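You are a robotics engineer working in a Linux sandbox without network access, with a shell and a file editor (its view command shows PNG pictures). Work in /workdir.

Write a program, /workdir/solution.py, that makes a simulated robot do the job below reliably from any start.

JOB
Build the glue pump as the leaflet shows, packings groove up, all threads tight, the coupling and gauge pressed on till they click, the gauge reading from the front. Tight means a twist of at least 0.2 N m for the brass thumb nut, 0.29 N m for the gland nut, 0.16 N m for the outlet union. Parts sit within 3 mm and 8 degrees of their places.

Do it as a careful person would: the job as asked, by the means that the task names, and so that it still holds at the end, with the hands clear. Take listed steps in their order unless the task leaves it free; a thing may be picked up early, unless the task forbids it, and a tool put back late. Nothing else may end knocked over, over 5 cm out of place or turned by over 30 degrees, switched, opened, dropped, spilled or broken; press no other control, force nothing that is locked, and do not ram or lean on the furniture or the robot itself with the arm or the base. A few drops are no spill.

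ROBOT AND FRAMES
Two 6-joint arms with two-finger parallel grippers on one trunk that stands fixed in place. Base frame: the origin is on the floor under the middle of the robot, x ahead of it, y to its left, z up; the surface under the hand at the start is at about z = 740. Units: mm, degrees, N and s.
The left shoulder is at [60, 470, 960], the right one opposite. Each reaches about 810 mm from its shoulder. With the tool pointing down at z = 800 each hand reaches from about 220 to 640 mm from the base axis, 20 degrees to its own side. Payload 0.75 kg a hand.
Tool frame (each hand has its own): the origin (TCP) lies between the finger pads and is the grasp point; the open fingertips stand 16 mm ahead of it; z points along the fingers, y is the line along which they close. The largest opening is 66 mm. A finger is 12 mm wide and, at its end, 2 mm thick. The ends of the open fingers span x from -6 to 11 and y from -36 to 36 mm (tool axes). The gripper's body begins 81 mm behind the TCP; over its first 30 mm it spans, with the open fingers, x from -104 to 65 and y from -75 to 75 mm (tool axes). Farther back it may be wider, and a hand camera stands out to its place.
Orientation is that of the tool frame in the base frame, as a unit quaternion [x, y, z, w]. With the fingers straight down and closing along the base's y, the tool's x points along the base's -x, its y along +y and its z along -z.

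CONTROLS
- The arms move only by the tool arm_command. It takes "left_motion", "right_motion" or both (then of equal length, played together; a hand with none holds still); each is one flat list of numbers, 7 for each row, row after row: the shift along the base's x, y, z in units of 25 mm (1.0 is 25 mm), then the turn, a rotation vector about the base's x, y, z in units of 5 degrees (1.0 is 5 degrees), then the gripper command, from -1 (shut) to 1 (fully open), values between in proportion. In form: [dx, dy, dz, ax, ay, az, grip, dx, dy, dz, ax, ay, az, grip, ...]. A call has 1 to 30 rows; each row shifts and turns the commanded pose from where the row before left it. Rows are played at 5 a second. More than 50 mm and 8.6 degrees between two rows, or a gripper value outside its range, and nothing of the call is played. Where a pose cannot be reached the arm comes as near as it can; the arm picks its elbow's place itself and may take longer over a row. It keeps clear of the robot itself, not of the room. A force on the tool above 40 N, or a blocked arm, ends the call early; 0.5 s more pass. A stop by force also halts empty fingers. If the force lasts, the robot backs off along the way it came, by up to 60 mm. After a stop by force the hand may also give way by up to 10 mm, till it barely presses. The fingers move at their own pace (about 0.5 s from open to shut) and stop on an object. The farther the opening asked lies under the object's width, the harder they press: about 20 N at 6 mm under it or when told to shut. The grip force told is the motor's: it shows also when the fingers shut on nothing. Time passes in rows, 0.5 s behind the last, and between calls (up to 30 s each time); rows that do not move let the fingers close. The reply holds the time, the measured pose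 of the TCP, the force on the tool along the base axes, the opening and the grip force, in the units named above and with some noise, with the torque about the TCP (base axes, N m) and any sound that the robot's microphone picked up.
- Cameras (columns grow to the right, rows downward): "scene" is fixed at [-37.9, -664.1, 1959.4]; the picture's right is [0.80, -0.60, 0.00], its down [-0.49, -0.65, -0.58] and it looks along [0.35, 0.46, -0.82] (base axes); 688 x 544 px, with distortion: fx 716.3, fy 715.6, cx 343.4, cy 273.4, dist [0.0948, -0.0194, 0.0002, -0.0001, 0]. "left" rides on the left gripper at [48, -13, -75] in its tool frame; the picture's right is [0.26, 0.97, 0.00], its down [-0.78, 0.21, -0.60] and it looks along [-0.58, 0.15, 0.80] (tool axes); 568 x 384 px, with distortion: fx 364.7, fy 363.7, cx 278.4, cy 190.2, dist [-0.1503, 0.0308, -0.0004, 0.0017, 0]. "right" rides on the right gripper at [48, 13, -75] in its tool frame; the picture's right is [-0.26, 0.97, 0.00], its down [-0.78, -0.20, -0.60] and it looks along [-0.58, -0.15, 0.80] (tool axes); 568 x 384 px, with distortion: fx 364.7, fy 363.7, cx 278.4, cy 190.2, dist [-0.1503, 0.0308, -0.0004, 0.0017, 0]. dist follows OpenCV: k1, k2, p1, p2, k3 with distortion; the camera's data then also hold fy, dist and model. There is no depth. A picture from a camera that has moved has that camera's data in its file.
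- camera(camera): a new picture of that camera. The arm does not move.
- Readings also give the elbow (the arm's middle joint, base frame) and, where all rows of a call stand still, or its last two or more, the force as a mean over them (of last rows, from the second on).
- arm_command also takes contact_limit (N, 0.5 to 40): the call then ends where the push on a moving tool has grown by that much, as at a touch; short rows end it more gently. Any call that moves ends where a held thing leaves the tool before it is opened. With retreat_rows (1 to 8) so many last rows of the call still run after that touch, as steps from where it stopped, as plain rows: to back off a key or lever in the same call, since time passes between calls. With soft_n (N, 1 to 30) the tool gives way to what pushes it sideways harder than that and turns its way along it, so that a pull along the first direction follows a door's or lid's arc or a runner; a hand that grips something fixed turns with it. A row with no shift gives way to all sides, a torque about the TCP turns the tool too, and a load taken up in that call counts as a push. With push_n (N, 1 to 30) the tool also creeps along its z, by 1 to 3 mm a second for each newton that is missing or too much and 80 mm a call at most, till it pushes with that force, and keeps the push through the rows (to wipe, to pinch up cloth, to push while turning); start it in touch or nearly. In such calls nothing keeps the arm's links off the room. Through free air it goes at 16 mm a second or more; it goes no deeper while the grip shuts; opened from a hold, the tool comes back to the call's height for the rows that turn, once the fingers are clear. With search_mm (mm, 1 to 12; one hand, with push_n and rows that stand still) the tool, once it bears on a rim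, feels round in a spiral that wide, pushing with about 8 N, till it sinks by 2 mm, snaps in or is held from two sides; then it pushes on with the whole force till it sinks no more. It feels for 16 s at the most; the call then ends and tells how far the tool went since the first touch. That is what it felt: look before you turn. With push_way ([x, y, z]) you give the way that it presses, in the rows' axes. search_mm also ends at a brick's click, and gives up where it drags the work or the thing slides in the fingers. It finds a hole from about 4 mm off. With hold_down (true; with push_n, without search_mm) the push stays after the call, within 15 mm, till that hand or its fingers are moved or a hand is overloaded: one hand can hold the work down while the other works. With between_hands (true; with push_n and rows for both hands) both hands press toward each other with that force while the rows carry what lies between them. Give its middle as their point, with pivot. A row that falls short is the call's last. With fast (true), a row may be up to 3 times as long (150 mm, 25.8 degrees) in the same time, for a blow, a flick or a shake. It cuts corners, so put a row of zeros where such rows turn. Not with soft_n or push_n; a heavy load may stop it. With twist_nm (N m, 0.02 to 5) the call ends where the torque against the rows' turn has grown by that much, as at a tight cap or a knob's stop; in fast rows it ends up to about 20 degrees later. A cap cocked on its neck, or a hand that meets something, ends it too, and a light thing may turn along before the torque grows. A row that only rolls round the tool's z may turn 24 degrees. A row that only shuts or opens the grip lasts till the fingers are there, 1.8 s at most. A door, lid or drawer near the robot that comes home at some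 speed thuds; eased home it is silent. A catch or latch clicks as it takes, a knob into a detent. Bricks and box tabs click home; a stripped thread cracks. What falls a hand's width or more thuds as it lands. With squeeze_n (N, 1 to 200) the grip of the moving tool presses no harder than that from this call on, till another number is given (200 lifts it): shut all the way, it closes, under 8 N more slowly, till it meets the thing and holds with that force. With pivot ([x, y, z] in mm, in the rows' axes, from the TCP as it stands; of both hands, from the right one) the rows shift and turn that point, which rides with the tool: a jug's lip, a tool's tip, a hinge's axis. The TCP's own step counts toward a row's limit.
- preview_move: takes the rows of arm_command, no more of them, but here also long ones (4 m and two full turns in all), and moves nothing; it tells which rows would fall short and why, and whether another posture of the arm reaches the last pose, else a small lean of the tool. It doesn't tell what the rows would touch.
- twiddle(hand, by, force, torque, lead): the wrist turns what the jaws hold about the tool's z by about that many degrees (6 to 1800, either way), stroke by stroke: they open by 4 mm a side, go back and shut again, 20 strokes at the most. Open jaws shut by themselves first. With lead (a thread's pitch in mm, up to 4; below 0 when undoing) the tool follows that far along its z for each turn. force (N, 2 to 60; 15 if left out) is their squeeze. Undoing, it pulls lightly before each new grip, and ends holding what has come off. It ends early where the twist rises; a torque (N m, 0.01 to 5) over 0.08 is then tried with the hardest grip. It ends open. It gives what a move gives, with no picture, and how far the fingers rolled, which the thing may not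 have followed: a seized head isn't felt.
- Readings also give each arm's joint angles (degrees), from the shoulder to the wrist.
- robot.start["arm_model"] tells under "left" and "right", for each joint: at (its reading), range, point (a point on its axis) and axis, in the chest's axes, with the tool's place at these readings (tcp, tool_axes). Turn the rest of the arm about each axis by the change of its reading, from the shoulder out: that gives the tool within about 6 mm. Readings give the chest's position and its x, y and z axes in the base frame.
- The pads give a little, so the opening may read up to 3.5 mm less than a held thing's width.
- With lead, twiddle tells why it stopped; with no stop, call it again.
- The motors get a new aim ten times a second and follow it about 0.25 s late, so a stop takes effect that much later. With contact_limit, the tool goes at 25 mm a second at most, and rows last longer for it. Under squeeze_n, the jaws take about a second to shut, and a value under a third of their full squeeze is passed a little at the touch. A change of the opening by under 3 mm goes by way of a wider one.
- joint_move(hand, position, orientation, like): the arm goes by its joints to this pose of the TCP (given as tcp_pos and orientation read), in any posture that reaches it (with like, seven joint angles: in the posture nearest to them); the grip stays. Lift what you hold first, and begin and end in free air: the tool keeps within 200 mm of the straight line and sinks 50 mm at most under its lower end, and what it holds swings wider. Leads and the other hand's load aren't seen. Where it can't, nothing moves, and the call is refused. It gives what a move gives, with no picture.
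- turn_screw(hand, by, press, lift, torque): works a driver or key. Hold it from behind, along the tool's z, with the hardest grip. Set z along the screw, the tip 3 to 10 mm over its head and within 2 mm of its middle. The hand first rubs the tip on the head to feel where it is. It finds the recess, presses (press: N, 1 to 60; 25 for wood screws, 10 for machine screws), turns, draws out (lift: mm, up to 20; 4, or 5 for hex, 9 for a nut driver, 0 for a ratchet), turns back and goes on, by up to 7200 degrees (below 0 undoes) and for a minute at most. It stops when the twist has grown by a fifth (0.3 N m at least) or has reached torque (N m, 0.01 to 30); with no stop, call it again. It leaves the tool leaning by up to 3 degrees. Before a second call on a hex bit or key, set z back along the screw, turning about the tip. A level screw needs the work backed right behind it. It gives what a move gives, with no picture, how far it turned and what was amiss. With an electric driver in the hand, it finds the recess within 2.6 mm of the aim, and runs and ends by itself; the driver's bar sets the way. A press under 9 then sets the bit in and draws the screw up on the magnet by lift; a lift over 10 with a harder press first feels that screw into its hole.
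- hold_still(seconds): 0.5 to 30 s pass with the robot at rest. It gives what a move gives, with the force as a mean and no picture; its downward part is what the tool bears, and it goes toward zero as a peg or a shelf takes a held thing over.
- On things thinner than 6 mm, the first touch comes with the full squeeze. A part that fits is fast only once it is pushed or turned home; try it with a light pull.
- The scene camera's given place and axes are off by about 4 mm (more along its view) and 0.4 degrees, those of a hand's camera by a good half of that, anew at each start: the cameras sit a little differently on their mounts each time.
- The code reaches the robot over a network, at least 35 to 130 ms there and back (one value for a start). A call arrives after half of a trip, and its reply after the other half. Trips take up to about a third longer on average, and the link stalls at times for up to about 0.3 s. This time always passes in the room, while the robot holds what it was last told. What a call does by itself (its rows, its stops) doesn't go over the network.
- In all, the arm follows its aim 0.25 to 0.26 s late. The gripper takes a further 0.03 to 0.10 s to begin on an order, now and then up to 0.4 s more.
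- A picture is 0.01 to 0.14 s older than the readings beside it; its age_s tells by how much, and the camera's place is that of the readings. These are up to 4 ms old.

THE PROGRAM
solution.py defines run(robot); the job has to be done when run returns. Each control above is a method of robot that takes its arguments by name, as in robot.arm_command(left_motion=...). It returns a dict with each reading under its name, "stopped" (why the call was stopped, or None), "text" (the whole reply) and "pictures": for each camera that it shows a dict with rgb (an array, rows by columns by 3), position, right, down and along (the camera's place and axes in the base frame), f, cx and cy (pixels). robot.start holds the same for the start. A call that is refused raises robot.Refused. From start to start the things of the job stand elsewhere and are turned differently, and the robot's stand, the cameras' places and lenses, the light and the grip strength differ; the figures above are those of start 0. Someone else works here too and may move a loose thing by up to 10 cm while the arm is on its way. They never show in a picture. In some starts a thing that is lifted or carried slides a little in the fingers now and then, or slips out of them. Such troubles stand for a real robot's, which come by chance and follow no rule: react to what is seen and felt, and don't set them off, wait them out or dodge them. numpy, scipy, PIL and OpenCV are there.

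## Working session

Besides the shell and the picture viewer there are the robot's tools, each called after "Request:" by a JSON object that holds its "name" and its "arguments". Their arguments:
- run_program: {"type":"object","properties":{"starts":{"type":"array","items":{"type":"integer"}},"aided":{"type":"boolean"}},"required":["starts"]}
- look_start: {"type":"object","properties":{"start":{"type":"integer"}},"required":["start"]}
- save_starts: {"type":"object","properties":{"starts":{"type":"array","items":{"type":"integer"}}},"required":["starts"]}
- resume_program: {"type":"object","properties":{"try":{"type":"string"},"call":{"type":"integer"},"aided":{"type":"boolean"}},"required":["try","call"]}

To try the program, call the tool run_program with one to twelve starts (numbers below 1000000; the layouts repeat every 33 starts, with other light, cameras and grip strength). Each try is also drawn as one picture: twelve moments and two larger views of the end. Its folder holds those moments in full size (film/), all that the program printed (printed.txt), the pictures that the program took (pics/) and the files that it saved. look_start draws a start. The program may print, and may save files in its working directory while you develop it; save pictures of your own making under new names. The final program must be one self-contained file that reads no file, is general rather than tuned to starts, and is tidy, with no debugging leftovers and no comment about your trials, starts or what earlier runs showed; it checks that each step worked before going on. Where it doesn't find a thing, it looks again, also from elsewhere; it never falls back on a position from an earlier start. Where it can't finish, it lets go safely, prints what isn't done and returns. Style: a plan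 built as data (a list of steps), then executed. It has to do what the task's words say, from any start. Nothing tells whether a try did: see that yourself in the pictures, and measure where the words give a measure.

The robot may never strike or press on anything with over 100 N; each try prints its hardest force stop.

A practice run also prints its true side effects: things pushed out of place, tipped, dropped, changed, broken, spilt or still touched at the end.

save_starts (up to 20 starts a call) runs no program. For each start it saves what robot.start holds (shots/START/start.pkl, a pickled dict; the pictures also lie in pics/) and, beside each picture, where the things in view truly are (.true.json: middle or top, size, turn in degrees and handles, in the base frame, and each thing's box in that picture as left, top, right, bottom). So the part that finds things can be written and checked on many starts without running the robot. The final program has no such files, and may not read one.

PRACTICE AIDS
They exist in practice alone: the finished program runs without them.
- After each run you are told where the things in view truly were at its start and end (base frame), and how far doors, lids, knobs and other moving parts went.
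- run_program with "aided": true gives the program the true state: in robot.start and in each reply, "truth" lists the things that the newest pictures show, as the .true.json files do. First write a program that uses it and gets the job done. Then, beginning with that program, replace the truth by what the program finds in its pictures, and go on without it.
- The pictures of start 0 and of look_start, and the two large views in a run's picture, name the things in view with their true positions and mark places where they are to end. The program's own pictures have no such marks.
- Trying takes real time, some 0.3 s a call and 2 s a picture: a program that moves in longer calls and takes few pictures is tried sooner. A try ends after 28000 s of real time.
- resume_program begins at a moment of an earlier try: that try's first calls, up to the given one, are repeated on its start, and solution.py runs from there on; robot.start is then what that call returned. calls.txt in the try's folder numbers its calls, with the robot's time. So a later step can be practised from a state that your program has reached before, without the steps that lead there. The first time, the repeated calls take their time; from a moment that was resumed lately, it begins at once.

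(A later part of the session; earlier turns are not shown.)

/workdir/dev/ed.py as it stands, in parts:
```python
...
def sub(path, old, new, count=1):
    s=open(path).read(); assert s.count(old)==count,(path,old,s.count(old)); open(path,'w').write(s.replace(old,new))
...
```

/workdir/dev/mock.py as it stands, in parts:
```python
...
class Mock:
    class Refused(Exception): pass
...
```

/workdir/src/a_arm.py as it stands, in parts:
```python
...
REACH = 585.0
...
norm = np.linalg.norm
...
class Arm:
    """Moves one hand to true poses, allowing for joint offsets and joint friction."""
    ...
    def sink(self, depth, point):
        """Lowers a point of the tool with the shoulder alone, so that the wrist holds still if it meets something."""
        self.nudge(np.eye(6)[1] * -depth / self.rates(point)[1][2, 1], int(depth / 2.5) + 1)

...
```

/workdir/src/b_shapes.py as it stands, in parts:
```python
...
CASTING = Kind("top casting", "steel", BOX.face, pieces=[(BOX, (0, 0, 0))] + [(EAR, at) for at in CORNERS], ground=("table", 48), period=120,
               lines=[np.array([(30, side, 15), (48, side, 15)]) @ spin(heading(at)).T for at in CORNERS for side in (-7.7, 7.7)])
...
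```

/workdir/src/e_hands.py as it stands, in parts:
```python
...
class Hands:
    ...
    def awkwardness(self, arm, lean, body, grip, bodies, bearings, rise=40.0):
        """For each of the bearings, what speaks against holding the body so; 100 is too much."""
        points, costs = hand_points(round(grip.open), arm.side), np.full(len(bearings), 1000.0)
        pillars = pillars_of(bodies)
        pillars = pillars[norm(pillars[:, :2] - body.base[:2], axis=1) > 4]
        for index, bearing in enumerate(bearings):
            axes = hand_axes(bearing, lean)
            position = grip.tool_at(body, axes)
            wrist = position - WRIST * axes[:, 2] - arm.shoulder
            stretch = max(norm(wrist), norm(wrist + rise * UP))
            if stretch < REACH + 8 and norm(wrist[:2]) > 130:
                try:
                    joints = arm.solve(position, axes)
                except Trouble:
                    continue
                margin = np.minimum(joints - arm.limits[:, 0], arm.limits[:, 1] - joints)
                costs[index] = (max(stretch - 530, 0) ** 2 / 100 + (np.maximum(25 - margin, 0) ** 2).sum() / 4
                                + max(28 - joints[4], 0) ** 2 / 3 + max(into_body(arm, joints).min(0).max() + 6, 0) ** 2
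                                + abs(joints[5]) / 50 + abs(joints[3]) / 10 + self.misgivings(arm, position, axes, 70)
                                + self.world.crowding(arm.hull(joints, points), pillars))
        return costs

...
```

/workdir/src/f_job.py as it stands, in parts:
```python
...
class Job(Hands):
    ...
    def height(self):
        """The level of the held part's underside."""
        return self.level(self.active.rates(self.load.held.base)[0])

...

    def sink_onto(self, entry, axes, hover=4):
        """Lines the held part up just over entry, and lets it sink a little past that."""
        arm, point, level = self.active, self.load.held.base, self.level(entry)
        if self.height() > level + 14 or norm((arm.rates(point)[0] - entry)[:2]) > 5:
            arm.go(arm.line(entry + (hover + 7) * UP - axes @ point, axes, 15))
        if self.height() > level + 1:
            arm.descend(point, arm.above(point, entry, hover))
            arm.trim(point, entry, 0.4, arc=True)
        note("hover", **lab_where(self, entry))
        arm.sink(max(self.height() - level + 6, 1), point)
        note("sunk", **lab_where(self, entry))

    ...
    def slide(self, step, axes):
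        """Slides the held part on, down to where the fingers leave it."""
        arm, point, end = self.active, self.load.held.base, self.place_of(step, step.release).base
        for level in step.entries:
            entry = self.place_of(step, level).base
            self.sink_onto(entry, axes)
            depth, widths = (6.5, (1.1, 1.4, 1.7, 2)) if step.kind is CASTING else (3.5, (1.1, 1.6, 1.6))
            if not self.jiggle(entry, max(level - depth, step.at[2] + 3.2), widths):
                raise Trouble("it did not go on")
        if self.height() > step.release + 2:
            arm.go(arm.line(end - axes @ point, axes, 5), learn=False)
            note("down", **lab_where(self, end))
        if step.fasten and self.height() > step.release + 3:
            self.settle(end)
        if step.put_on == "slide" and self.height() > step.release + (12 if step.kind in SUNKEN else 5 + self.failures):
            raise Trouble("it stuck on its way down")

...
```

```bash
cd /workdir; sed -n 260,510p src/f_job.py; cat dev/mock.py
```

```text
    def seat(self, step, axes):
        """Slides the held part on till it stands firmly."""
        self.slide(step, axes)
        if self.settle(self.place_of(step, step.release).base) > step.release + 3 + 1.5 * self.failures:
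            raise Trouble("it did not go right down")

    def hook(self, step, axes):
        """Hooks the far side of a ring over a rim, and then draws the held side over it."""
        arm, point, rim, out = self.active, self.load.held.base, self.place_of(step, step.entries[0]).base, axes[:, 1]
        steep, flat = (turn(cross(UP, out) * tilt) @ axes for tilt in (10, 4))
        arm.go(arm.line(rim + 3 * out + 12 * UP - steep @ point, steep, 15))
        arm.trim(point, rim + 3 * out, 0.6)
        arm.descend(point, rim + 3 * out + 0.5 * UP)
        note("hover", **lab_where(self, rim))
        for height, turned in (0.5, steep), (-6, flat):
            arm.go(arm.line(rim - 3 * out + height * UP - turned @ point, turned, 2.5), learn=False)
            note("hook", out=out, **lab_where(self, rim))
        if not self.jiggle(rim - 2 * out, self.level(rim) - 3.5, [1.1]) and self.height() > self.level(rim) + 1 + self.failures:
            raise Trouble("it did not go over the rim")
        arm.relax()

    # ---------------------------------------------------------- checking it

    def poses_on_pump(self, step):
        """The ways in which the part may have come to lie on the pump."""
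        lowest = step.release - 3 if step.kind in SUNKEN else step.at[2]
        poses = [pose for level in np.arange(lowest, step.release + 14, 3) for pose in self.place_of(step, level).swivelled(24)]
        if step.kind is GASKET:
            poses += [Body(GASKET, self.place_of(step, level).base + aside * way, turn(tilt * cross(UP, way)))
                      for tilt, level, aside in ((9, 86, 0), (16, 89, 0.7), (22, 92, 2.7), (6, 95, 0)) for way in CIRCLE]
        return poses

    def find_on_pump(self, step, arm, axes):
        """The part that was left on the pump, as a close picture shows it."""
        part, pump, sunken = self.placed, self.world.pump, step.kind in SUNKEN
        level = self.level(part.base)
        doubt = {GASKET: (2, 2, 3, 6, 6, 1), GAUGE: (2, 2, 2, 2, 2, 1)}.get(step.kind, (0.7, 0.7, 3, 3, 3, 2))
        for swerve in 0, 70, -70:
            if swerve > 0:
                self.find_pump()
                part.base = self.place_of(step, level).base
            view = self.look_at(arm, self.place_of(step, step.release) if sunken else part, spin(swerve) @ axes)
            self.see_pump(view, [part], (part.mark(), 75))
            part.base = self.place_of(step, level).base
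            fits = [view.fit(pose, [pump], 3 * (step.kind is GAUGE), doubt) for pose in self.poses_on_pump(step)]
            seen = max(fits, key=lambda fit: fit.support + 0.1 * (abs(fit.base[2] - part.base[2]) < 3 and step.kind is not GASKET))
            if step.kind is GAUGE:
                self.world.find_heading(seen, [view])
            note("inspect", view, seen, pump, d=seen.base - self.place_of(step, step.at[2]).base, tilt=seen.tilt(), yaw=wrap(seen.heading() - pump.heading()), all=lab_fits(fits[:9], step), truth=lab_truth(self.robot, seen))
            if sunken:
                return seen if seen.support > 0.62 and view.has_colour(seen) else self.place_of(step, step.at[2])
            if seen.support > (0.48 if step.kind.ball else 0.34) - 0.01 * self.failures:
                return seen
        if self.turned < 360:
            self.world.parts.remove(part)
            self.placed, self.lost_at = None, part.base
        raise Trouble("it is not to be seen in its place")

    def inspect(self, step):
        """Looks whether the part sits right; if not, a part that is not made fast will be taken off again."""
        seen, kind = self.find_on_pump(step, self.active, self.active.pose()[1]), step.kind
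        high = self.level(seen.base) - step.at[2] - (10 if kind is GASKET else 6 if kind.ball or kind is GAUGE else 3.5)
        askew = abs(wrap(seen.heading() - self.world.pump.heading(), kind.period)) - 3.5 if kind.period else 0
        if max(high, askew) > self.failures / 2:
            self.placed.base, self.placed.axes = seen.base, spin(seen.heading())
            if not step.fasten:
                self.placed = None
            raise Trouble("it sits too high" if high > askew else "it is turned askew")

    # ---------------------------------------------------------- making it fast

    def tamp(self, step):
        """Pushes the high side of a ring outward and down, till all of it lies below the rim that it is hooked over."""
        grip = Grip(0, 0, 3)
        for depth in 0, 2, 4, 6:
            seen = self.find_on_pump(step, self.active, self.active.pose()[1])
            out, rim = spin(heading(-seen.axes[:, 2]))[:, 0], self.place_of(step, step.entries[0]).base
            spot = Body(GASKET, seen.base + turn(-seen.tilt() * cross(UP, out)) @ (25 * out + 8 * UP))
            if spot.base[2] < rim[2] + 3:
                return
            if norm((seen.base - rim)[:2]) > 6:
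                break
            _, arm, axes = self.best_hold(spot, grip, self.bodies(self.placed))
            self.reach_round(arm, spot, grip, axes)
            position, axes = arm.pose()
            arm.go(arm.line(position + 3 * out + (rim[2] - spot.base[2] - 1 - depth) * UP, axes, 2), learn=False)
            note("tamp", arm=arm.name, lean=lean_of(axes), out=out, top=spot.base - rim, went=arm.pose()[0] - position, F=arm.reply[arm.name + "_contact_force"])
            arm.relax()
            arm.lift(18, 9, learn=False)
        self.placed.base, self.placed = seen.base, None
        raise Trouble("it stays cocked on the rim")

    def plan_strokes(self):
        """The widest stroke that a hand, as upright as may be, can make round the part on the pump."""
        grip, choices = self.turning_grip(3), []
        for lean in LEANS:
            if choices and min(choice[0] for choice in choices) < lean ** 2 / 40 + 20:
                break
            for arm in self.arms:
                costs = self.awkwardness(arm, lean, self.placed, grip, self.bodies(), BEARINGS, 25) + 8 * (arm is not self.active)
                choices += [(np.roll(costs, -index)[:count + 1].max() + 300 / count + lean ** 2 / 40, Stroke(arm, lean, last + STRIDE * count, last))
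                            for index, last in enumerate(BEARINGS) for count in range(3, 19)]
        cost, stroke = min(choices, key=lambda choice: choice[0])
        note("strokes", cost=cost, arm=stroke.arm.name, lean=stroke.lean, first=stroke.first, last=stroke.last)
        if cost > 900:
            raise Trouble("no hand gets round it")
        return stroke

    def turning_grip(self, x):
        grip = GRIPS[self.placed.kind]
        return Grip(grip.width, grip.height - 0.5, 10, x=x)

    def take_hold(self, step, stroke, grip, ahead=0.0):
        """Looks at the part on the pump and brings the open fingers round it, near the middle of the stroke."""
        middle, part = (stroke.first + stroke.last) / 2, self.placed
        seen = self.find_on_pump(step, stroke.arm, hand_axes(middle, stroke.lean))
        part.base[:2], part.axes = seen.base[:2], spin(seen.heading())
        self.reach_round(stroke.arm, part, grip, hand_axes(middle + ahead, stroke.lean))
        return seen

    @staticmethod
    def bearing(stroke):
        middle = (stroke.first + stroke.last) / 2
        return middle + wrap(bearing_of(stroke.arm.pose()[1]) - middle)

    def circle(self, stroke, grip, end, stride):
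        """Motor angles that take the hand round the part's axis to that bearing."""
        path, start = [stroke.arm.joints], self.bearing(stroke)
        for bearing in np.linspace(start, end, int(abs(end - start) / stride) + 2):
            axes = hand_axes(bearing, stroke.lean)
            path.append(stroke.arm.solve(grip.tool_at(self.placed, axes), axes, path[-1]))
        return np.array(path[1:])

    def centre(self, arm):
        """Shut fingers tell where the part's axis lies between them."""
        position, axes = arm.pose()
        self.placed.base[:2] += axes[:2, 1] * ((position + TIPS * axes[:, 2] - self.placed.base)[:2] @ axes[:2, 1])

    @staticmethod
    def resists(arm, path, twist):
        """Runs along the path; tells whether that twist ended the move."""
        try:
            arm.go(path, learn=False, twist_nm=twist)
        except Stopped as stop:
            if "torque" not in str(stop):
                raise
            return True
        return False

    def tighten(self, step):
        """Screws the part down, and on till it withstands more than the twist that is asked for."""
        stroke, tight = self.plan_strokes(), step.thread[1]
        for misses in range(4):
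            self.run_down(step, stroke, max(0.6 * tight, 0.1) + 0.025 * misses)
            if self.prove(step, stroke) > tight * (1.12 - 0.04 * min(misses + self.failures, 3)):
                return
        raise Trouble("it did not come tight")

    def run_down(self, step, stroke, twist):
        """Turns the part stroke by stroke, till the twist rises."""
        arm, part, grip, whole = stroke.arm, self.placed, self.turning_grip(2.5), 360 * step.thread[0]
        descent = (step.release - step.at[2]) / whole
        seen = self.take_hold(step, stroke, grip)
        self.turned = min(self.turned, whole, max((step.release + 2.5 - self.level(seen.base)) / descent, 0))
        while True:
            self.close_on(arm, part, grip)
            self.centre(arm)
            start, stopped = self.bearing(stroke), False
            if self.turned + start - stroke.last < whole - 30:
                arm.go(self.circle(stroke, grip, stroke.last, 14)[1:], learn=False, fast=True)
            else:
                stopped = self.resists(arm, self.circle(stroke, grip, stroke.last, 7)[1:], twist)
            self.centre(arm)
            self.turned += start - self.bearing(stroke)
            part.base[2] = self.place_of(step, max(step.release - descent * self.turned, step.at[2])).base[2]
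            note("stroke", turned=self.turned, stopped=stopped, op=arm.opening, d=arm.pose()[0] - grip.tool_at(part, arm.pose()[1]), c=part.base - seen.base, tw=arm.reply[arm.name + "_wrist_torque"][2])
            if stopped or self.turned > whole + 720:
                return self.open_off(arm, part, grip)
            arm.set_grip(grip.open)
            arm.regain_aim()
            arm.go(self.circle(stroke, grip, stroke.first, 22)[1:], fast=True)

    def prove(self, step, stroke):
        """Turns the part on in short steps, in the best grip, for as long as the twist grows; tells how much it withstood."""
        arm, part, grip, enough = stroke.arm, self.placed, self.turning_grip(4), 1.5 * step.thread[1]
        self.take_hold(step, stroke, grip, 15)
        start, twists = self.bearing(stroke), [0.05]
        while True:
            self.close_on(arm, part, grip)
            self.centre(arm)
            before = max(twists)
            for joints in self.circle(stroke, grip, start - 30, 4)[1:]:
                arm.go([joints], learn=False)
                twists.append(arm.twist())
                if twists[-1] > enough:
                    break
            note("prove", rolled=start - self.bearing(stroke), op=arm.opening, fr=arm.friction[5], tw=np.round(twists[-8:], 2).tolist())
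            arm.relax()
            if not before + 0.015 < max(twists) <= enough:
                self.open_off(arm, part, grip)
                return max(twists)
            arm.set_grip(grip.open)
            arm.go(self.circle(stroke, grip, start, 8)[1:], learn=False)

    def clicked(self):
        return [word for word in self.heard if word in ("snap", "pop")][-1:] == ["snap"]

    def press(self, step):
        """Turns the part to its heading and presses it on, harder and harder, till it is heard to click."""
        if self.clicked() and not self.failures:
            return
        stroke, part, grip = self.plan_strokes(), self.placed, self.turning_grip(4)
        arm, seen = stroke.arm, self.take_hold(step, stroke, grip)
        self.close_on(arm, part, grip)
        askew = wrap(seen.heading() - self.world.pump.heading()) if step.kind.period else 0
        if abs(askew) > 2:
            arm.go(self.circle(stroke, grip, np.clip(self.bearing(stroke) - askew, stroke.last, stroke.first), 3)[1:], learn=False)
        position, axes = arm.pose()
        point = (part.base - position) @ axes * [1, 0, 1]
        for force in [-3] * bool(self.failures) + [4, 7, 10, 14, 18, 23]:
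            if not self.clicked():
                arm.push(point, position + axes @ point, force)
                note("press", force=force, d=arm.rates(point)[0] - part.base, heard=list(self.heard))
        arm.relax()
        self.open_off(arm, part, grip)
        if not self.clicked():
            raise Trouble("no click was heard")
        part.base = self.place_of(step, step.at[2]).base


def run(robot):
    job, left = Job(robot), list(PLAN)
    try:
        job.survey()
        job.draw_nearer()
        while left:
            job.carry_out(left[0])
            del left[0]
            note("DONE", state=job)
        print("The pump is built.")
    except (Trouble, Impasse) as reason:
        print(f"Stopping: {reason}. Not done: " + ", ".join(step.kind.name for step in left))
    job.withdraw()
"""offline dry run of the planner: no contacts, no vision"""
import sys,pickle,json,glob,time,os,builtins; sys.path[:0]=['/workdir/dev','/workdir/src']
import lab; from f_job import *
import f_job,c_sight,e_hands,a_arm
KIND={n:lab.KINDS[k] for n,k in lab.NAMES.items()}
def things(s):
    T={}
    for f in glob.glob(f'/workdir/shots/{s}/pics/*.true.json'):
        d=json.load(open(f))
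        for t in (d if isinstance(d,list) else d['things']): T[t['name'],round(t['centre'][0]/4),round(t['centre'][1]/4)]=t
    return list(T.values())
class Mock:
    class Refused(Exception): pass
    def __init__(s,n):
        s.start=pickle.load(open(f'/workdir/shots/{n}/start.pkl','rb')); s.start.setdefault('text',''); s.k={h:Arm(s,h,[]) for h in('left','right')}
        s.q={h:a.joints.copy() for h,a in s.k.items()}; s.c={h:a.forward(a.joints)[:2] for h,a in s.k.items()}; s.a=dict(s.q); s.op={h:66. for h in s.k}; s.t=0; s.n=0; s.job=None; s.worst={}
    def reply(s,text=''):
        r=dict(stopped=None,text=text,clock=round(s.t))
        for h,a in s.k.items():
            p,R,_=a.forward(s.q[h]); r.update({h+'_tcp_pos':p,h+'_orientation':Rotation.from_matrix(R).as_quat(),h+'_joint angles':np.insert(s.q[h],2,0).tolist(),h+'_opening':s.op[h],h+'_contact_force':np.zeros(3),h+'_wrist_torque':np.zeros(3),h+'_finger_force':0})
        return r
    def move(s,h):
        a=s.k[h]; s.a[h]=a.inverse(*s.c[h],s.a[h]); sh=a.shares(s.q[h]); c=s.a[h]-sh[0]*a.SAG; s.q[h]=np.clip(s.q[h],c-sh[1]*a.FRICTION,c+sh[1]*a.FRICTION)
        s.bad('limit',-np.minimum(s.a[h]-a.limits[:,0],a.limits[:,1]-s.a[h]).min()); s.bad('body',into_body(a,s.q[h]).min(0).max()-3)
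        if s.job and s.job.world.parts:
            p,R,_=a.forward(s.q[h]); P=p+hand_points(s.op[h],a.side)@R.T; W=s.job.world; x,y,r,top=pillars_of(s.job.bodies()).T[:,:,None]
            far=(np.hypot(x-p[0],y-p[1])>35)[:,0]
            s.bad('hit',-np.maximum(np.hypot(P[:,0]-x,P[:,1]-y)-r,P[:,2]-top)[far].min()+2)
            s.bad('wall',P[:,1].max()-W.wall+5); s.bad('leaflet',-(W.distances(W.from_leaflet,P)+np.minimum((P[:,2]-TABLE)/5,40))[P[:,2]<1010].min(initial=99)); s.bad('table',TABLE-P[:,2].min())
    def bad(s,k,v):
        if v>0: s.worst[k]=max(s.worst.get(k,0),round(v))
    def arm_command(s,left_motion=None,right_motion=None,fast=False,**kw):
        h='left' if left_motion else 'right'; rows=np.reshape(left_motion or right_motion,(-1,7)); s.n+=1; m=3 if fast else 1
        assert len(rows)<=30
        if (norm(rows[:,:3],axis=1)*25>50*m).any() or (norm(rows[:,3:6],axis=1)*5>8.6*m).any(): raise s.Refused('row too long')
        for r in rows:
            p,R=s.c[h]; s.c[h]=(p+r[:3]*25,turn(r[3:6]*5)@R); s.op[h]=(r[6]+1)*33 or s.width; s.move(h); s.t+=.2
        s.t+=.6; r=s.reply()
        if 'twist_nm' in kw and s.job.turned>360*s.step.thread[0]-100: r['stopped']='the torque grew'
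        return r
    def joint_move(s,hand,position,orientation,like):
        s.c[hand]=np.array(position),Rotation.from_quat(orientation).as_matrix(); s.move(hand); s.t+=1; return s.reply()
    def hold_still(s,seconds): return s.reply()
    def camera(s,camera):
        a=s.k[camera]; p,R,_=a.forward(s.q[camera]); C=R@a.mount[1]; s.pics+=1
        return dict(pictures={camera:dict(s.start['pictures'][camera],position=p+R@a.mount[0],right=C[:,0],down=C[:,1],along=C[:,2])})
    pics=0; width=20; tamped=False
def fit(self,guess,others=(),*a,near=None,**kw):
    b=Body(guess.kind,guess.base,guess.axes); kw.update(dict(zip(['reach','doubt'],a))); b.evidence=50; b.support=.1 if guess.kind in SUNKEN and kw.get('doubt',[0])[0]==.7 else .7 if guess.kind is GASKET and guess.tilt()>15 and not ROB[0].tamped else .6-(1e-3*min(abs(wrap(guess.heading()-p.heading())) for p in ([q for q in ROB[0].job.world.parts if q.kind is CASTING] or [ROB[0].job.in_world(ROB[0].job.load.held,self.at,self.hand)])) if guess.kind is CASTING else 0); b.shown=self.edges(b,others,8,near)[3] if kw.get('doubt',[0])[0]!=.7 or guess.base[2]<TABLE+ROB[0].step.at[2]+1 else 0; return b
ROB=[None]
View.fit=fit; View.plate_near=lambda s,p:p; World.find_heading=staticmethod(lambda *a:None)
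View.needle=lambda self,g:np.arange(360)==int(NEEDLE+heading(g.axes[:,0]))%360
Arm.twist=lambda s:1.; Grip.holds=lambda s,o:True; Arm.is_empty=lambda s:False
def survey(job):
    M=job.robot; W=job.world; T=things(M.layout); rng=np.random.default_rng(M.layout)
    for a in job.arms: a.regain_aim(); a.go(a.swing(*job.listed_pose(a,*PARK))); job.look(a)
    for t in T:
        k=KIND.get(t['name'])
        if k:
            ax=spin(t['yaw']); b=np.r_[t['centre'][:2],TABLE]-(ax@[0,13,0] if k is FOOT else 0)
            if sum(p.kind is k for p in W.parts)<LOOSE.get(k,1) and all(norm(p.base-b)>10 for p in W.parts): W.parts.append(Body(k,b,ax))
    for k,c in LOOSE.items():
        while sum(p.kind is k for p in W.parts)<c:
            b=np.r_[rng.uniform(230,540),rng.uniform(-400,550),TABLE]
            if all(norm(p.base-b)>p.kind.radius+k.radius+35 for p in W.parts): W.parts.append(Body(k,b,spin(rng.uniform(0,360))))
    W.pump=next(p for p in W.parts if p.kind is FOOT)
    W.marked=W.bare; W.surveyed=W.pump.base.copy(),W.pump.axes
    W.wall=max(max(p.base[1] for p in W.parts)+70,600); F=W.pump.base; leaf=(W.GRID[...,0]>max(F[0]+170,575))&(abs(W.GRID[...,1]-F[1])<150)
    for p in W.parts: leaf&=norm(W.GRID-p.base,axis=2)>70
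    W.from_leaflet=(ndimage.distance_transform_edt(~leaf)-ndimage.distance_transform_edt(leaf))*5; W.from_clutter=W.from_leaflet*0+99
Job.survey=survey
def dry(n,verbose):
    M=ROB[0]=Mock(n); M.layout=n; job=M.job=Job(M); out=[]; st={'turned':0}
    def note(tag,view=None,*b,**kw):
        if tag=='plan': out.append(f"{kw['arm'][0]}{kw['lean']}:{kw['cost']:.0f}{'R' if kw['relay'] is not None else ''}")
        if tag=='strokes': out.append(f"S{kw['arm'][0]}{kw['lean']}/{kw['first']-kw['last']}:{kw['cost']:.0f}"); st['turned']=0
        if tag=='tamp': M.tamped=True
        if tag=='stroke': st['turned']=kw['turned']
        if tag in('draw','dragged','tamp'): out.append(tag+' '+' '.join(f'{k}={lab.fmt(v)}' for k,v in kw.items()))
        if tag=='TROUBLE': out.append('!'+str(kw['why']))
        if tag in('aim','pick') and b[0].shown<(.15 if tag=='aim' else .6): out.append(f'{tag}{b[0].shown:.2f}')
    builtins.note=note; Arm.push=lambda s,*a:s.heard.append('snap') if job.placed else None
    job.survey(); t0=time.time(); line=[]; M.worst={}; M.step=PLAN[0]; M.width=13; job.draw_nearer(); line.append(' '.join(out)+str(M.worst))
    for step in PLAN:
        M.worst={}; M.step=step; out.clear(); M.tamped=False; M.width=GRIPS[step.kind].width
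        try: job.carry_out(step)
        except Impasse as t: out.append('FAIL '+str(t)); job.load=job.placed=None; job.world.pump.kind=pump_of([*job.world.pump.kind.pieces,(step.kind,step.at)])
        line.append(step.kind.name.split()[-1][:4]+' '+' '.join(out)+(str(M.worst).replace("'",'').replace(' ','') if M.worst else ''))
    print(n,f't={M.t:.0f} calls={M.n} pics={M.pics} cpu={time.time()-t0:.0f} |',' | '.join(line),flush=True)
if __name__=='__main__':
    builtins.print_=print; f_job.print=lambda *a:None
    for n in sys.argv[1:]: dry(int(n),1)
```

```bash
cd /workdir; cat dev/ed.py; python3 - <<'E'
import sys; sys.path.insert(0,'dev')
from ed import *
sub(H,"if stretch < REACH + 8 and","if stretch < REACH + 13 and")
sub(J,'''    def sink_onto(self, entry, axes, hover=4):
        """Lines the held part up just over entry, and lets it sink a little past that."""''','''    def sink_onto(self, entry, axes, depth, hover=4):
        """Lines the held part up just over entry, and lets it sink that far past it."""''')
sub(J,"arm.sink(max(self.height() - level + 6, 1), point)","arm.sink(max(self.height() - level + depth, 1), point)")
sub(J,'''            self.sink_onto(entry, axes)
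            depth, widths = (6.5, (1.1, 1.4, 1.7, 2)) if step.kind is CASTING else (3.5, (1.1, 1.6, 1.6))
''','''            depth, widths = (6.5, (1.1, 1.4, 1.7, 2)) if step.kind is CASTING else (3.5, (1.1, 1.6, 1.6))
            self.sink_onto(entry, axes, depth + 2.5)
''')
sub('dev/mock.py',"raise s.Refused('row too long')","print('LONG',np.round(norm(rows[:,:3],axis=1)*25),np.round(norm(rows[:,3:6],axis=1)*5,1),[f.name for f in __import__('traceback').extract_stack()][-7:],np.round(s.q[h]),np.round(s.job.active.aim)); raise s.Refused('row too long')")
sub('dev/mock.py',"builtins.note=note; Arm.push=lambda s,*a:s.heard.append('snap') if job.placed else None","builtins.note=note; Arm.push=lambda s,*a:s.heard.append('snap') if job.placed else PUSH(s,*a)")
sub('dev/mock.py',"ROB=[None]","ROB=[None]; PUSH=Arm.push")
E
mkdir -p tmp/m; cd tmp/m; (OMP_NUM_THREADS=1 timeout 500 python3 /workdir/dev/mock.py 16 > m16.txt 2>&1 &) ; OMP_NUM_THREADS=1 timeout 500 python3 /workdir/dev/mock.py 10 > m10.txt 2>&1; sleep 20; cat m16.txt m10.txt | cut -c1-2500
```

```text
W='/workdir/src/d_world.py'; H='/workdir/src/e_hands.py'; A='/workdir/src/a_arm.py'; J='/workdir/src/f_job.py'; B='/workdir/src/b_shapes.py'; C='/workdir/src/c_sight.py'
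def sub(path, old, new, count=1):
    s=open(path).read(); assert s.count(old)==count,(path,old,s.count(old)); open(path,'w').write(s.replace(old,new))
def between(path, start, end, new):
    s=open(path).read(); assert s.count(start)==1,(path,start,s.count(start)); i=s.index(start); j=s.index(end,i+1); open(path,'w').write(s[:i]+new+s[j:])
16 t=1832 calls=972 pics=84 cpu=121 | draw shift=[ -7.6 -43.3   0.0] over=35.67 to=11.16 yaw=88.00 dragged cost=90.72 lag=[-0.0 -0.0 -0.0] arm=right lean=14.53 at=[ 0.0 58.0  0.0] went=[ -7.6 -43.3   0.0] F=[0.0 0.0 0.0] op=13 draw shift=[-0.0 -0.0  0.0] over=11.16 to=11.16 yaw=88.00{} | seat l0:0R r-12:82{hit:4} | ball l0:0R r-12:18 | cage l0:0R r-12:23 | cyli l15:2R r15:12 | gask l0:0R r15:10 tamp arm=right lean=13.99 out=[-1.0 -0.0 -0.0] top=[-21.1   0.0   7.6] went=[-3.0 -0.0 -8.6] F=[0.0 0.0 0.0] | pist l29:8R r22:18 | cast l43:203{hit:3} | nut r8:3 Sr0/180:27 | nut r15:11 Sr15/90:49 | nut l8:1R r29:38 Sr22/60:126{hit:4} | ring r15:21 | pack r15:19 | pack r15:17 | pack r15:20 | nut r22:21 Sr22/100:52 | coup l0:2R r22:17 Sr22/100:56 | ball l29:37 | unio r0:0R l29:33 Sl29/70:86 | gaug r0:1 Sr22/110:44
LONG [12.0  5.0 38.0 35.0 35.0 35.0 39.0 25.0 12.0  9.0  0.0  0.0] [ 8.4  4.8 17.4 18.2 14.8  0.1  0.0  0.0  0.0  0.4  0.0  0.0] ['look_at', 'look_from', 'travel', 'follow', 'go', 'play', 'arm_command'] [ 38.0  14.0 120.0 -77.0  14.0 174.0] [ 23.0  44.0  73.0  -2.0  20.0 153.0]
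LONG [11.0  5.0 38.0 35.0 35.0 35.0 39.0 25.0 12.0  9.0  0.0  0.0] [ 8.5  4.8 17.4 18.2 14.8  0.1  0.0  0.0  0.0  0.4  0.0  0.0] ['look_at', 'look_from', 'travel', 'follow', 'go', 'play', 'arm_command'] [ 38.0  14.0 120.0 -77.0  14.0 174.0] [ 23.0  44.0  73.0  -2.0  20.0 153.0]
LONG [11.0  5.0 38.0 35.0 35.0 35.0 39.0 25.0 12.0  9.0  0.0  0.0] [ 8.5  4.8 17.4 18.2 14.8  0.1  0.0  0.0  0.0  0.4  0.0  0.0] ['look_at', 'look_from', 'travel', 'follow', 'go', 'play', 'arm_command'] [ 38.0  14.0 120.0 -77.0  14.0 174.0] [ 23.0  44.0  73.0  -2.0  20.0 153.0]
LONG [11.0  5.0 38.0 35.0 35.0 35.0 39.0 25.0 12.0  9.0  0.0  0.0] [ 8.5  4.8 17.4 18.2 14.8  0.1  0.0  0.0  0.0  0.4  0.0  0.0] ['look_at', 'look_from', 'travel', 'follow', 'go', 'play', 'arm_command'] [ 38.0  14.0 120.0 -77.0  14.0 174.0] [ 23.0  44.0  73.0  -2.0  20.0 153.0]
10 t=2050 calls=1036 pics=110 cpu=141 | draw shift=[-10.0 -17.3   0.0] over=59.64 to=41.04 yaw=-1.00 dragged cost=15.63 lag=[-0.0 -0.0 -0.0] arm=right lean=7.50 at=[-50.2 -29.0   0.0] went=[-10.0 -17.3   0.0] F=[0.0 0.0 0.0] op=13 draw shift=[-0.0 -0.0  0.0] over=41.04 to=41.04 yaw=-1.00{} | seat l0:40R r-12:98{hit:5} | ball l0:41R r-12:32 | cage l0:0R r22:29{hit:0} | cyli r22:18 | gask l0:0R r22:17 tamp arm=right lean=14.03 out=[-1.0 -0.0 -0.0] top=[-21.1   0.0   7.6] went=[-3.0 -0.0 -8.6] F=[0.0 0.0 0.0] | pist l0:1R r22:23 | cast l8:2R r29:44 | nut r29:52 Sl36/70:98 | nut r8:3 Sr0/180:27 | nut r22:28 Sr29/50:95 | ring r22:25 | pack r22:25 | pack r22:25 | pack r22:25 | nut l0:0R r22:22 Sr22/90:61 | coup r22:25 Sr29/90:65 | ball l0:1000 !no hand can move the small ball to its place r15:1009 !no hand can move the small ball to its place l0:2000 !no hand can move the small ball to its place r0:1002 !no hand can move the small ball to its place r0:1001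 !no hand can move the small ball to its place r50:333R !the right arm was stopped: row too long r50:333R !the right arm was stopped: row too long r50:333R !the right arm was stopped: row too long r50:333R !the right arm was stopped: row too long FAIL 9 attempts at the small ball failed | unio l-12:1005 !no hand can move the outlet union to its place l57:395R l0:1000 !no hand can move the outlet union to its place l57:442R l0:1000 !no hand can move the outlet union to its place l57:454R l0:1000 !no hand can move the outlet union to its place l57:454R l0:1000 !no hand can move the outlet union to its place l57:483R l0:1000 !no hand can move the outlet union to its place l57:495R l0:1001 !no hand can move the outlet union to its place l57:512R !no hand can move the outlet union to its place r15:1010 !no hand can move the outlet union to its place FAIL 9 attempts at the outlet union failed{leaflet:5} | gaug r0:6 Sr0/70:50
```

```bash
cd /workdir; cat tmp/k4.py | head -40; cat src/d_world.py
```

```text
import sys; sys.path[:0]=['/workdir/dev','/workdir/src']
import mock; from mock import *
builtins.note=lambda *a,**k:None
M=ROB[0]=Mock(5); M.layout=5; job=M.job=Job(M); job.survey(); W=job.world; W.parts=[W.pump]; W.from_leaflet=W.from_leaflet*0+200
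arm=job.arms[0]; out=spin(-44)[:,0]
for name,kind,h,rel in ('seat10/20',SEAT,10,20),('seat11/22.5',SEAT,11,22.5),('ball',LARGE_BALL,6,32):
  print(name)
  for dist in 560,590,610,630,645,672:
    row=[]
    for yaw in range(0,120,10):
        W.pump.base=np.r_[(arm.shoulder+dist*out)[:2],740]; W.pump.axes=spin(-44-90+yaw); g=Grip(GRIPS[kind].width,h); goal=Body(kind,W.pump.point(0,0,rel))
        c=[(job.awkwardness(arm,lean,goal,g,W.parts,np.arange(0,360,5.),36).min()+lean**2/40+max(lean-30,0)**2/3,lean) for lean in LEANS]
        row.append('%4.0f/%-3d'%min(c))
    print(dist,' '.join(row),flush=True)
from c_sight import *
from scipy.optimize import linear_sum_assignment


# ------------------------------------------------------------------ the table

AT_TIPS = 48
# Boxes that hold the right hand behind its fingers: their spans along the tool's axes, and a spacing for points on them.
HAND = [((-18, 19), (-76, 76), (-100, -71), 6.5), ((19, 42), (-26, 26), (-100, -81), 7), ((41, 66), (2, 24), (-93, -70), 6),
        ((-24, 24), (-58, 58), (-100, -84), 7), ((-30, 30), (-44, 44), (-110, -94), 9), ((-40, -18), (-22, 22), (-100, -82), 7),
        ((-110, -18), (-30, 30), (-140, -89), 14), ((-35, 35), (-35, 35), (-220, -100), 18)]


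class Sighting:
    """Where one picture showed a part, kept in the camera's frame so that calibration can move it."""

    def __init__(self, view, body, merit, landmark=None):
        self.view, self.kind, self.merit, self.landmark = view, body.kind, merit, landmark
        self.local = (body.mark() - view.eye) @ view.axes

    def ray(self):
        return self.view.axes @ self.local

    def place(self):
        ray = self.ray()
        return self.view.eye + ray * (TABLE + self.kind.mark[2] - self.view.eye[2]) / ray[2] - self.kind.mark


def calibrate(arms, sightings, tolerance):
    """Fits the arms' joint and camera errors, and the landmarks' places, to the sightings."""
    landmarks = list({id(s.landmark): s.landmark for s in sightings}.values())
    prior = np.tile(np.array([0.6, 0.6, 0.6, 2, 2, 2, 1.5, 1.5, 1.5, 0.3, 0.3, 0.3, 5, 1.5, 1.5]), 2) ** -2
    for _ in range(3):
        normal = np.diag(np.r_[prior, np.full(2 * len(landmarks), 1e-4)])
        pull = np.r_[-prior * np.concatenate([arm.errors for arm in arms]), np.zeros(2 * len(landmarks))]
        for sighting in sightings:
            view, ray = sighting.view, sighting.ray()
            depth, lever = norm(ray), view.eye + ray - view.at
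            sight = np.outer(ray, ray) / depth ** 2
            whiten = (np.eye(3) - sight) / (0.1 + depth / 1200) + sight / (depth * (0.01 + depth / 1500 / sighting.kind.face[2]))
            miss = whiten @ (sighting.landmark.mark() - view.eye - ray)
            rates, first, own = np.zeros((3, len(pull))), 15 * arms.index(view.arm), 30 + 2 * landmarks.index(sighting.landmark)
            rates[:, first:first + 15] = np.c_[np.radians(view.jacobian[:3] + cross(view.jacobian[3:].T, lever).T),
                                               view.hand, np.radians(cross(view.hand.T, ray).T), np.eye(3)]
            rates[:, own:own + 2] = -np.eye(3)[:, :2]
            rates, weight = whiten @ rates, 1 / (1 + miss @ miss / tolerance ** 2)
            normal += weight * rates.T @ rates
            pull += weight * rates.T @ miss
            sighting.miss = miss
        step = np.linalg.solve(normal, pull)
        for arm, change in zip(arms, step[:30].reshape(2, 15)):
            arm.errors += change
        for landmark, change in zip(landmarks, step[30:].reshape(-1, 2)):
            landmark.base[:2] += change
        for view in {s.view for s in sightings}:
            view.place()
    return normal


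def gather(sightings, radius):
    """Gives the sightings of one part a common landmark; returns those seen more than once."""
    kept, left = [], [(s, s.place()) for s in sightings]
    while left:
        groups = [[(s, p) for s, p in left if s.kind is seed.kind and norm(p - at) < radius] for seed, at in left]
        group = max(groups, key=lambda members: sum(s.merit for s, _ in members))
        if len(group) < 2:
            break
        landmark = Body(group[0][0].kind, np.median([p for _, p in group], 0))
        for sighting, _ in group:
            sighting.landmark = landmark
            kept.append(sighting)
        left = [(s, p) for s, p in left if not any(s is member for member, _ in group)]
    return kept


def sightings_in(view, kinds):
    """All that looks like one of these kinds of part, the likeliest first."""
    found = []
    for score, guess in view.candidates(kinds):
        core = guess.kind.pieces[0][0] if guess.kind.pieces else guess.kind
        body = view.fit(Body(core, guess.base), reach=2, doubt=(5, 5, 4, 1, 1, 1))
        if score * body.support > 0.1:
            found.append(Sighting(view, Body(guess.kind, body.base, body.axes), score * body.support))
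    found.sort(key=lambda s: -s.merit * (0.3 if s.kind.ball else 1))
    kept = []
    for sighting in found:
        ray = sighting.ray() / norm(sighting.ray())
        rivals = [other for other in kept if norm(cross(ray, other.ray())) < 0.8 * other.kind.face[2] + 5]
        if all(other.kind.ball or (sighting.merit > 0.7 * other.merit and not sighting.kind.ball) for other in rivals):
            kept.append(sighting)
    return kept


def name_parts(sightings, kinds):
    """One place for each of the kinds listed, so that the sightings agree best with them."""
    spots = []
    for sighting in sorted(sightings, key=lambda s: -s.merit):
        near = [spot for spot in spots if norm(spot[0].place() - sighting.place()) < 12]
        near[0].append(sighting) if near else spots.append([sighting])
    merits = np.array([[sum(s.merit for s in spot if s.kind is kind) for kind in kinds] for spot in spots])
    parts = []
    for row, column in zip(*linear_sum_assignment(np.sqrt(merits.reshape(-1, len(kinds))), maximize=True)):
        if merits[row, column] > 0.17:
            own = [s for s in spots[row] if s.kind is kinds[column]]
            parts.append(Body(kinds[column], np.average([s.place() for s in own], 0, [s.merit ** 3 for s in own])))
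    return parts


class World:
    """What is known of the table: the parts, the wall, the leaflet and the arms' errors."""

    CELL = 5.0
    GRID = np.dstack([*np.mgrid[150:900:CELL, -650:850:CELL], np.full((150, 300), TABLE)])

    def __init__(self, arms):
        self.arms, self.parts, self.pump = arms, [], None
        self.bare = np.zeros(self.GRID.shape[:2], bool)

    def take_stock(self, views, sightings):
        """Calibrates the arms on the survey's pictures and lists their parts; tells whether all were found."""
        clear = [s for s in sightings if s.merit > 0.25 and not s.kind.ball]
        for radius, tolerance in (30, 15), (20, 6), (10, 3), (5, 2):
            calibrate(self.arms, gather(clear, radius), tolerance)
        kinds = [FOOT] + [kind for kind, count in LOOSE.items() for _ in range(count)]
        tall = [part for part in name_parts(sightings, kinds) if part.kind.height > 40]
        for part in tall:
            self.find_heading(part, views)
        sightings = [s for s in sightings if not s.kind.ball or not any(
            part.blocks(s.place() + s.kind.mark + np.eye(3) * 2, s.view.eye).any() for part in tall)]
        self.parts = name_parts(sightings, kinds)
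        for part in self.parts:
            self.find_heading(part, views)
        anchors = []
        for part in self.parts:
            for kind, at in part.kind.pieces or [(part.kind, (0, 0, 0))]:
                landmark = Body(kind, part.point(*at), part.axes) if part.kind.pieces else part
                anchors += self.anchors(views, landmark, [other for other in self.parts if other is not part])
        calibrate(self.arms, anchors, 2)
        for part in self.parts:
            if part.kind.pieces:
                self.refit(part, views)
        self.map_table(views)
        self.pump = next((part for part in self.parts if part.kind is FOOT), None)
        if self.pump:
            shown, edgy = sum(self.ground_in(view).astype(int) for view in views)
            self.marked, self.surveyed = ndimage.binary_dilation(edgy > 0.35 * shown), copy.deepcopy((self.pump.base, self.pump.axes))
        return len(self.parts) == len(kinds)

    @staticmethod
    def anchors(views, landmark, others):
        """The close, clear sightings of a landmark."""
        mark = landmark.mark()
        others = [other for other in others if norm(other.base - landmark.base) < other.kind.radius + other.kind.height + 30]
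        for view in views:
            if not landmark.kind.ball and norm(mark - view.eye) < 480 and view.shows(view.pixels(mark[None]))[0]:
                body = view.fit(landmark, others, doubt=(2, 2, 3, 0.2, 0.2, 1))
                if body.support > 0.45 and body.shown > 0.7:
                    yield Sighting(view, body, body.support, landmark)

    @staticmethod
    def find_heading(part, views):
        near = [view for view in views if norm(part.mark() - view.eye) < 480] or views
        if part.kind is GAUGE:
            part.axes = spin(np.argmax(sum(view.needle(part) for view in near)) - NEEDLE)
        elif part.kind.pieces:
            part.axes = spin(np.argmax(sum(view.turned_to_fit(part) for view in near)))

    @staticmethod
    def refit(part, views):
        fits = [view.fit(part, reach=2) for view in views if norm(part.mark() - view.eye) < 480]
        best = max(fits + [part], key=lambda fit: fit.support * fit.shown)
        part.base, part.axes = best.base, best.axes

    def map_table(self, views):
        """Finds the bare table, and from it the wall at its end and the leaflet."""
        x, y = self.GRID[..., 0], self.GRID[..., 1]
        surely = (x > 380) & (y > -400) & (y < 580) & ((x < 570) | (abs(y - 50) > 280))
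        for view in views:
            pixels = view.pixels(self.GRID)
            seen = view.shows(pixels) & (norm(self.GRID - view.eye, axis=2) < 520)
            colours = sample(cv2.blur(view.rgb, (3, 3)), pixels)
            table = seen & (likeness(colours, view.table_colour())["table"] > 0.5) & (colours.min(2) < 235)
            if (seen & surely).sum() > 500 and table[seen & surely].mean() > 0.4:
                self.bare |= ndimage.binary_opening(table, iterations=2)
        ends = (y[0] > 560) & (self.bare[(x[:, 0] > 350) & (x[:, 0] < 750)].mean(0) < 0.25)
        self.wall = y[0][ends].min(initial=850) - self.CELL
        taken = ~self.bare
        for *at, radius, _ in pillars_of(self.parts):
            taken &= norm(self.GRID[..., :2] - at, axis=2) > radius + 12
        leaflet = ndimage.binary_opening(taken & (x > 530) & (y > -300) & (y < 400), iterations=5)
        leaflet = leaflet.astype(np.uint8)
        if leaflet.any():
            cv2.fillConvexPoly(leaflet, cv2.convexHull(cv2.findNonZero(leaflet)), 1)
        self.from_leaflet = (ndimage.distance_transform_edt(1 - leaflet) - ndimage.distance_transform_edt(leaflet)) * self.CELL
        self.from_clutter = (ndimage.distance_transform_edt(~ndimage.binary_opening(taken, iterations=2)) - 0.5) * self.CELL

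    def distances(self, field, points):
        return ndimage.map_coordinates(field, ((points[:, :2] - self.GRID[0, 0, :2]) / self.CELL).T, order=1, mode="nearest")

    def room(self, points):
        """How far these points keep from the wall and the leaflet, which leans back."""
        leaflet = self.distances(self.from_leaflet, points) + np.minimum((points[:, 2] - TABLE) / 5, 15)
        return min((self.wall - points[:, 1]).min(), leaflet.min())

    def crowding(self, points, pillars):
        """A penalty for these points of a hand coming near the pillars, other clutter, the wall or the leaflet."""
        height = points[:, 2] - TABLE
        gaps = [np.maximum(self.distances(self.from_clutter, points), height - 13).min() + 4, height[AT_TIPS:].min() + 4]
        aside, over = gaps_between(points, pillars, 8, 6)
        gap = min(gaps + [np.maximum(aside, 1.5 * over).min(initial=99)])
        return max(8 - gap, 0) ** 2 * 1.5 + 300 * max(1 - gap, 0) + max(35 - self.room(points), 0) ** 2 / 10

    def from_plate(self, points):
        """How far outside the edge of the pump's plate these points lie."""
        return (abs((points - self.pump.point(*PLATE_MIDDLE)) @ self.pump.axes[:, :2]) - PLATE_HALF).max(-1)

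    def ground(self, points):
        """The spots of the table, or of the pump's foot, under these points."""
        return points * [1, 1, 0] + np.multiply.outer(TABLE + PLATE * (self.from_plate(points) < -7), UP)

    def ground_in(self, view):
        """The cells of the ground that the view shows clear of the known parts, and those of them that show an edge."""
        clear, cells = view.free.copy(), self.ground(self.GRID)
        for part in self.parts:
            for x, y, radius, top in part.columns():
                if part is not self.pump or top > TABLE + PLATE + 1:
                    rims = [[x, y, z] + (radius + 3) * CIRCLE for z in (self.ground(np.array([x, y, 0]))[2], top + 2)]
                    cv2.fillConvexPoly(clear, cv2.convexHull(view.pixels(np.vstack(rims)).astype(np.int32)), 0)
        pixels = view.pixels(cells)
        shown = (sample(cv2.erode(clear, np.ones((9, 9))), pixels) > 0) & (norm(cells - view.eye, axis=2) < 520)
        return np.array([shown, shown & (sample(cv2.dilate(norm(view.field, axis=2), np.ones((5, 5))), pixels) > 0.4)])

    def strays(self, view):
        """Spots of the ground on which the view shows something new."""
        (base, axes), cells = self.surveyed, self.GRID.reshape(-1, 3)
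        cells = np.where(self.from_plate(cells)[:, None] < 20, base + (cells - self.pump.base) @ self.pump.axes @ axes.T, cells)
        marked = self.distances(self.marked * 1.0, cells).reshape(self.marked.shape) > 0.5
        found = self.ground_in(view)[1] & ~marked & (self.from_clutter > 6)
        labels = ndimage.label(ndimage.binary_dilation(found, iterations=2))[0] * found
        sizes = np.bincount(labels[found], minlength=1)
        return [self.ground(self.GRID[labels == label].mean(0)) for label in np.argsort(-sizes)[:5] if sizes[label] > 3]

    def free_spots(self, part, wanted, *ways):
        """A few places on the bare table, with the wanted room round them, well within the reach of the arms."""
        spots = self.GRID[::4, ::4].reshape(-1, 3)
        room = np.minimum(self.distances(self.from_clutter, spots), spots[:, 0] - 230)
        for *at, radius, top in pillars_of(self.parts):
            room = np.minimum(room, norm(spots[:, :2] - at, axis=1) - radius - min(top - TABLE, 90) / 3)
        room -= part.kind.radius
        costs = np.maximum(wanted - room, 0) ** 2 / 5 + 1e4 * (room < 12) + norm(spots - part.base, axis=1) / 50
        for arm, lean in ways:
            reach = norm((spots - arm.shoulder)[:, :2], axis=1) - WRIST * np.sin(np.radians(abs(lean)))
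            costs += np.maximum(reach - 500, 0) ** 2 / 150
        for _ in range(3):
            spot = spots[costs.argmin()]
            if costs.min() < 1e4:
                yield spot
            costs += 1e4 * (norm(spots - spot, axis=1) < 60)


def pillars_of(bodies):
    return np.vstack([np.zeros((0, 4))] + [body.columns() for body in bodies])


def gaps_between(points, pillars, wide, high):
    """How far beside and above each pillar each point lies, for those that may come that near."""
    points = points[points[:, 2] < pillars[:, 3].max(initial=0) + high]
    reach = pillars[:, 2:3] + wide
    near = (pillars[:, :2] + reach > points[:, :2].min(0, initial=1e4)) & (pillars[:, :2] - reach < points[:, :2].max(0, initial=-1e4))
    x, y, radius, top = pillars[near.all(1)].T[:, :, None]
    return np.hypot(points[:, 0] - x, points[:, 1] - y) - radius, points[:, 2] - top


@lru_cache(None)
def hand_points(opening, side):
    """Points over the surface of that side's hand, in the tool's frame; the first AT_TIPS of them lie on the fingertips."""
    stations = np.array([[np.interp(-z, -FINGER[:, 0], column) for column in FINGER.T] for z in np.arange(16, -60, -6)])
    points = [[(x, finger * (opening / 2 + y), z) for z, x0, x1, *ys in stations for x in np.linspace(x0, x1, 4)
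               for y in ys for finger in (-1, 1)]]
    for *spans, step in HAND:
        ticks = [np.linspace(low, high, int((high - low) / step) + 2) for low, high in spans]
        grid = np.stack(np.meshgrid(*ticks), -1).reshape(-1, 3)
        outside = (grid[:, 2] == spans[2][1]) | np.isin(grid[:, 0], spans[0]) | np.isin(grid[:, 1], spans[1])
        points.append(grid[outside] * [1, -side, 1])
    return np.vstack(points)
```

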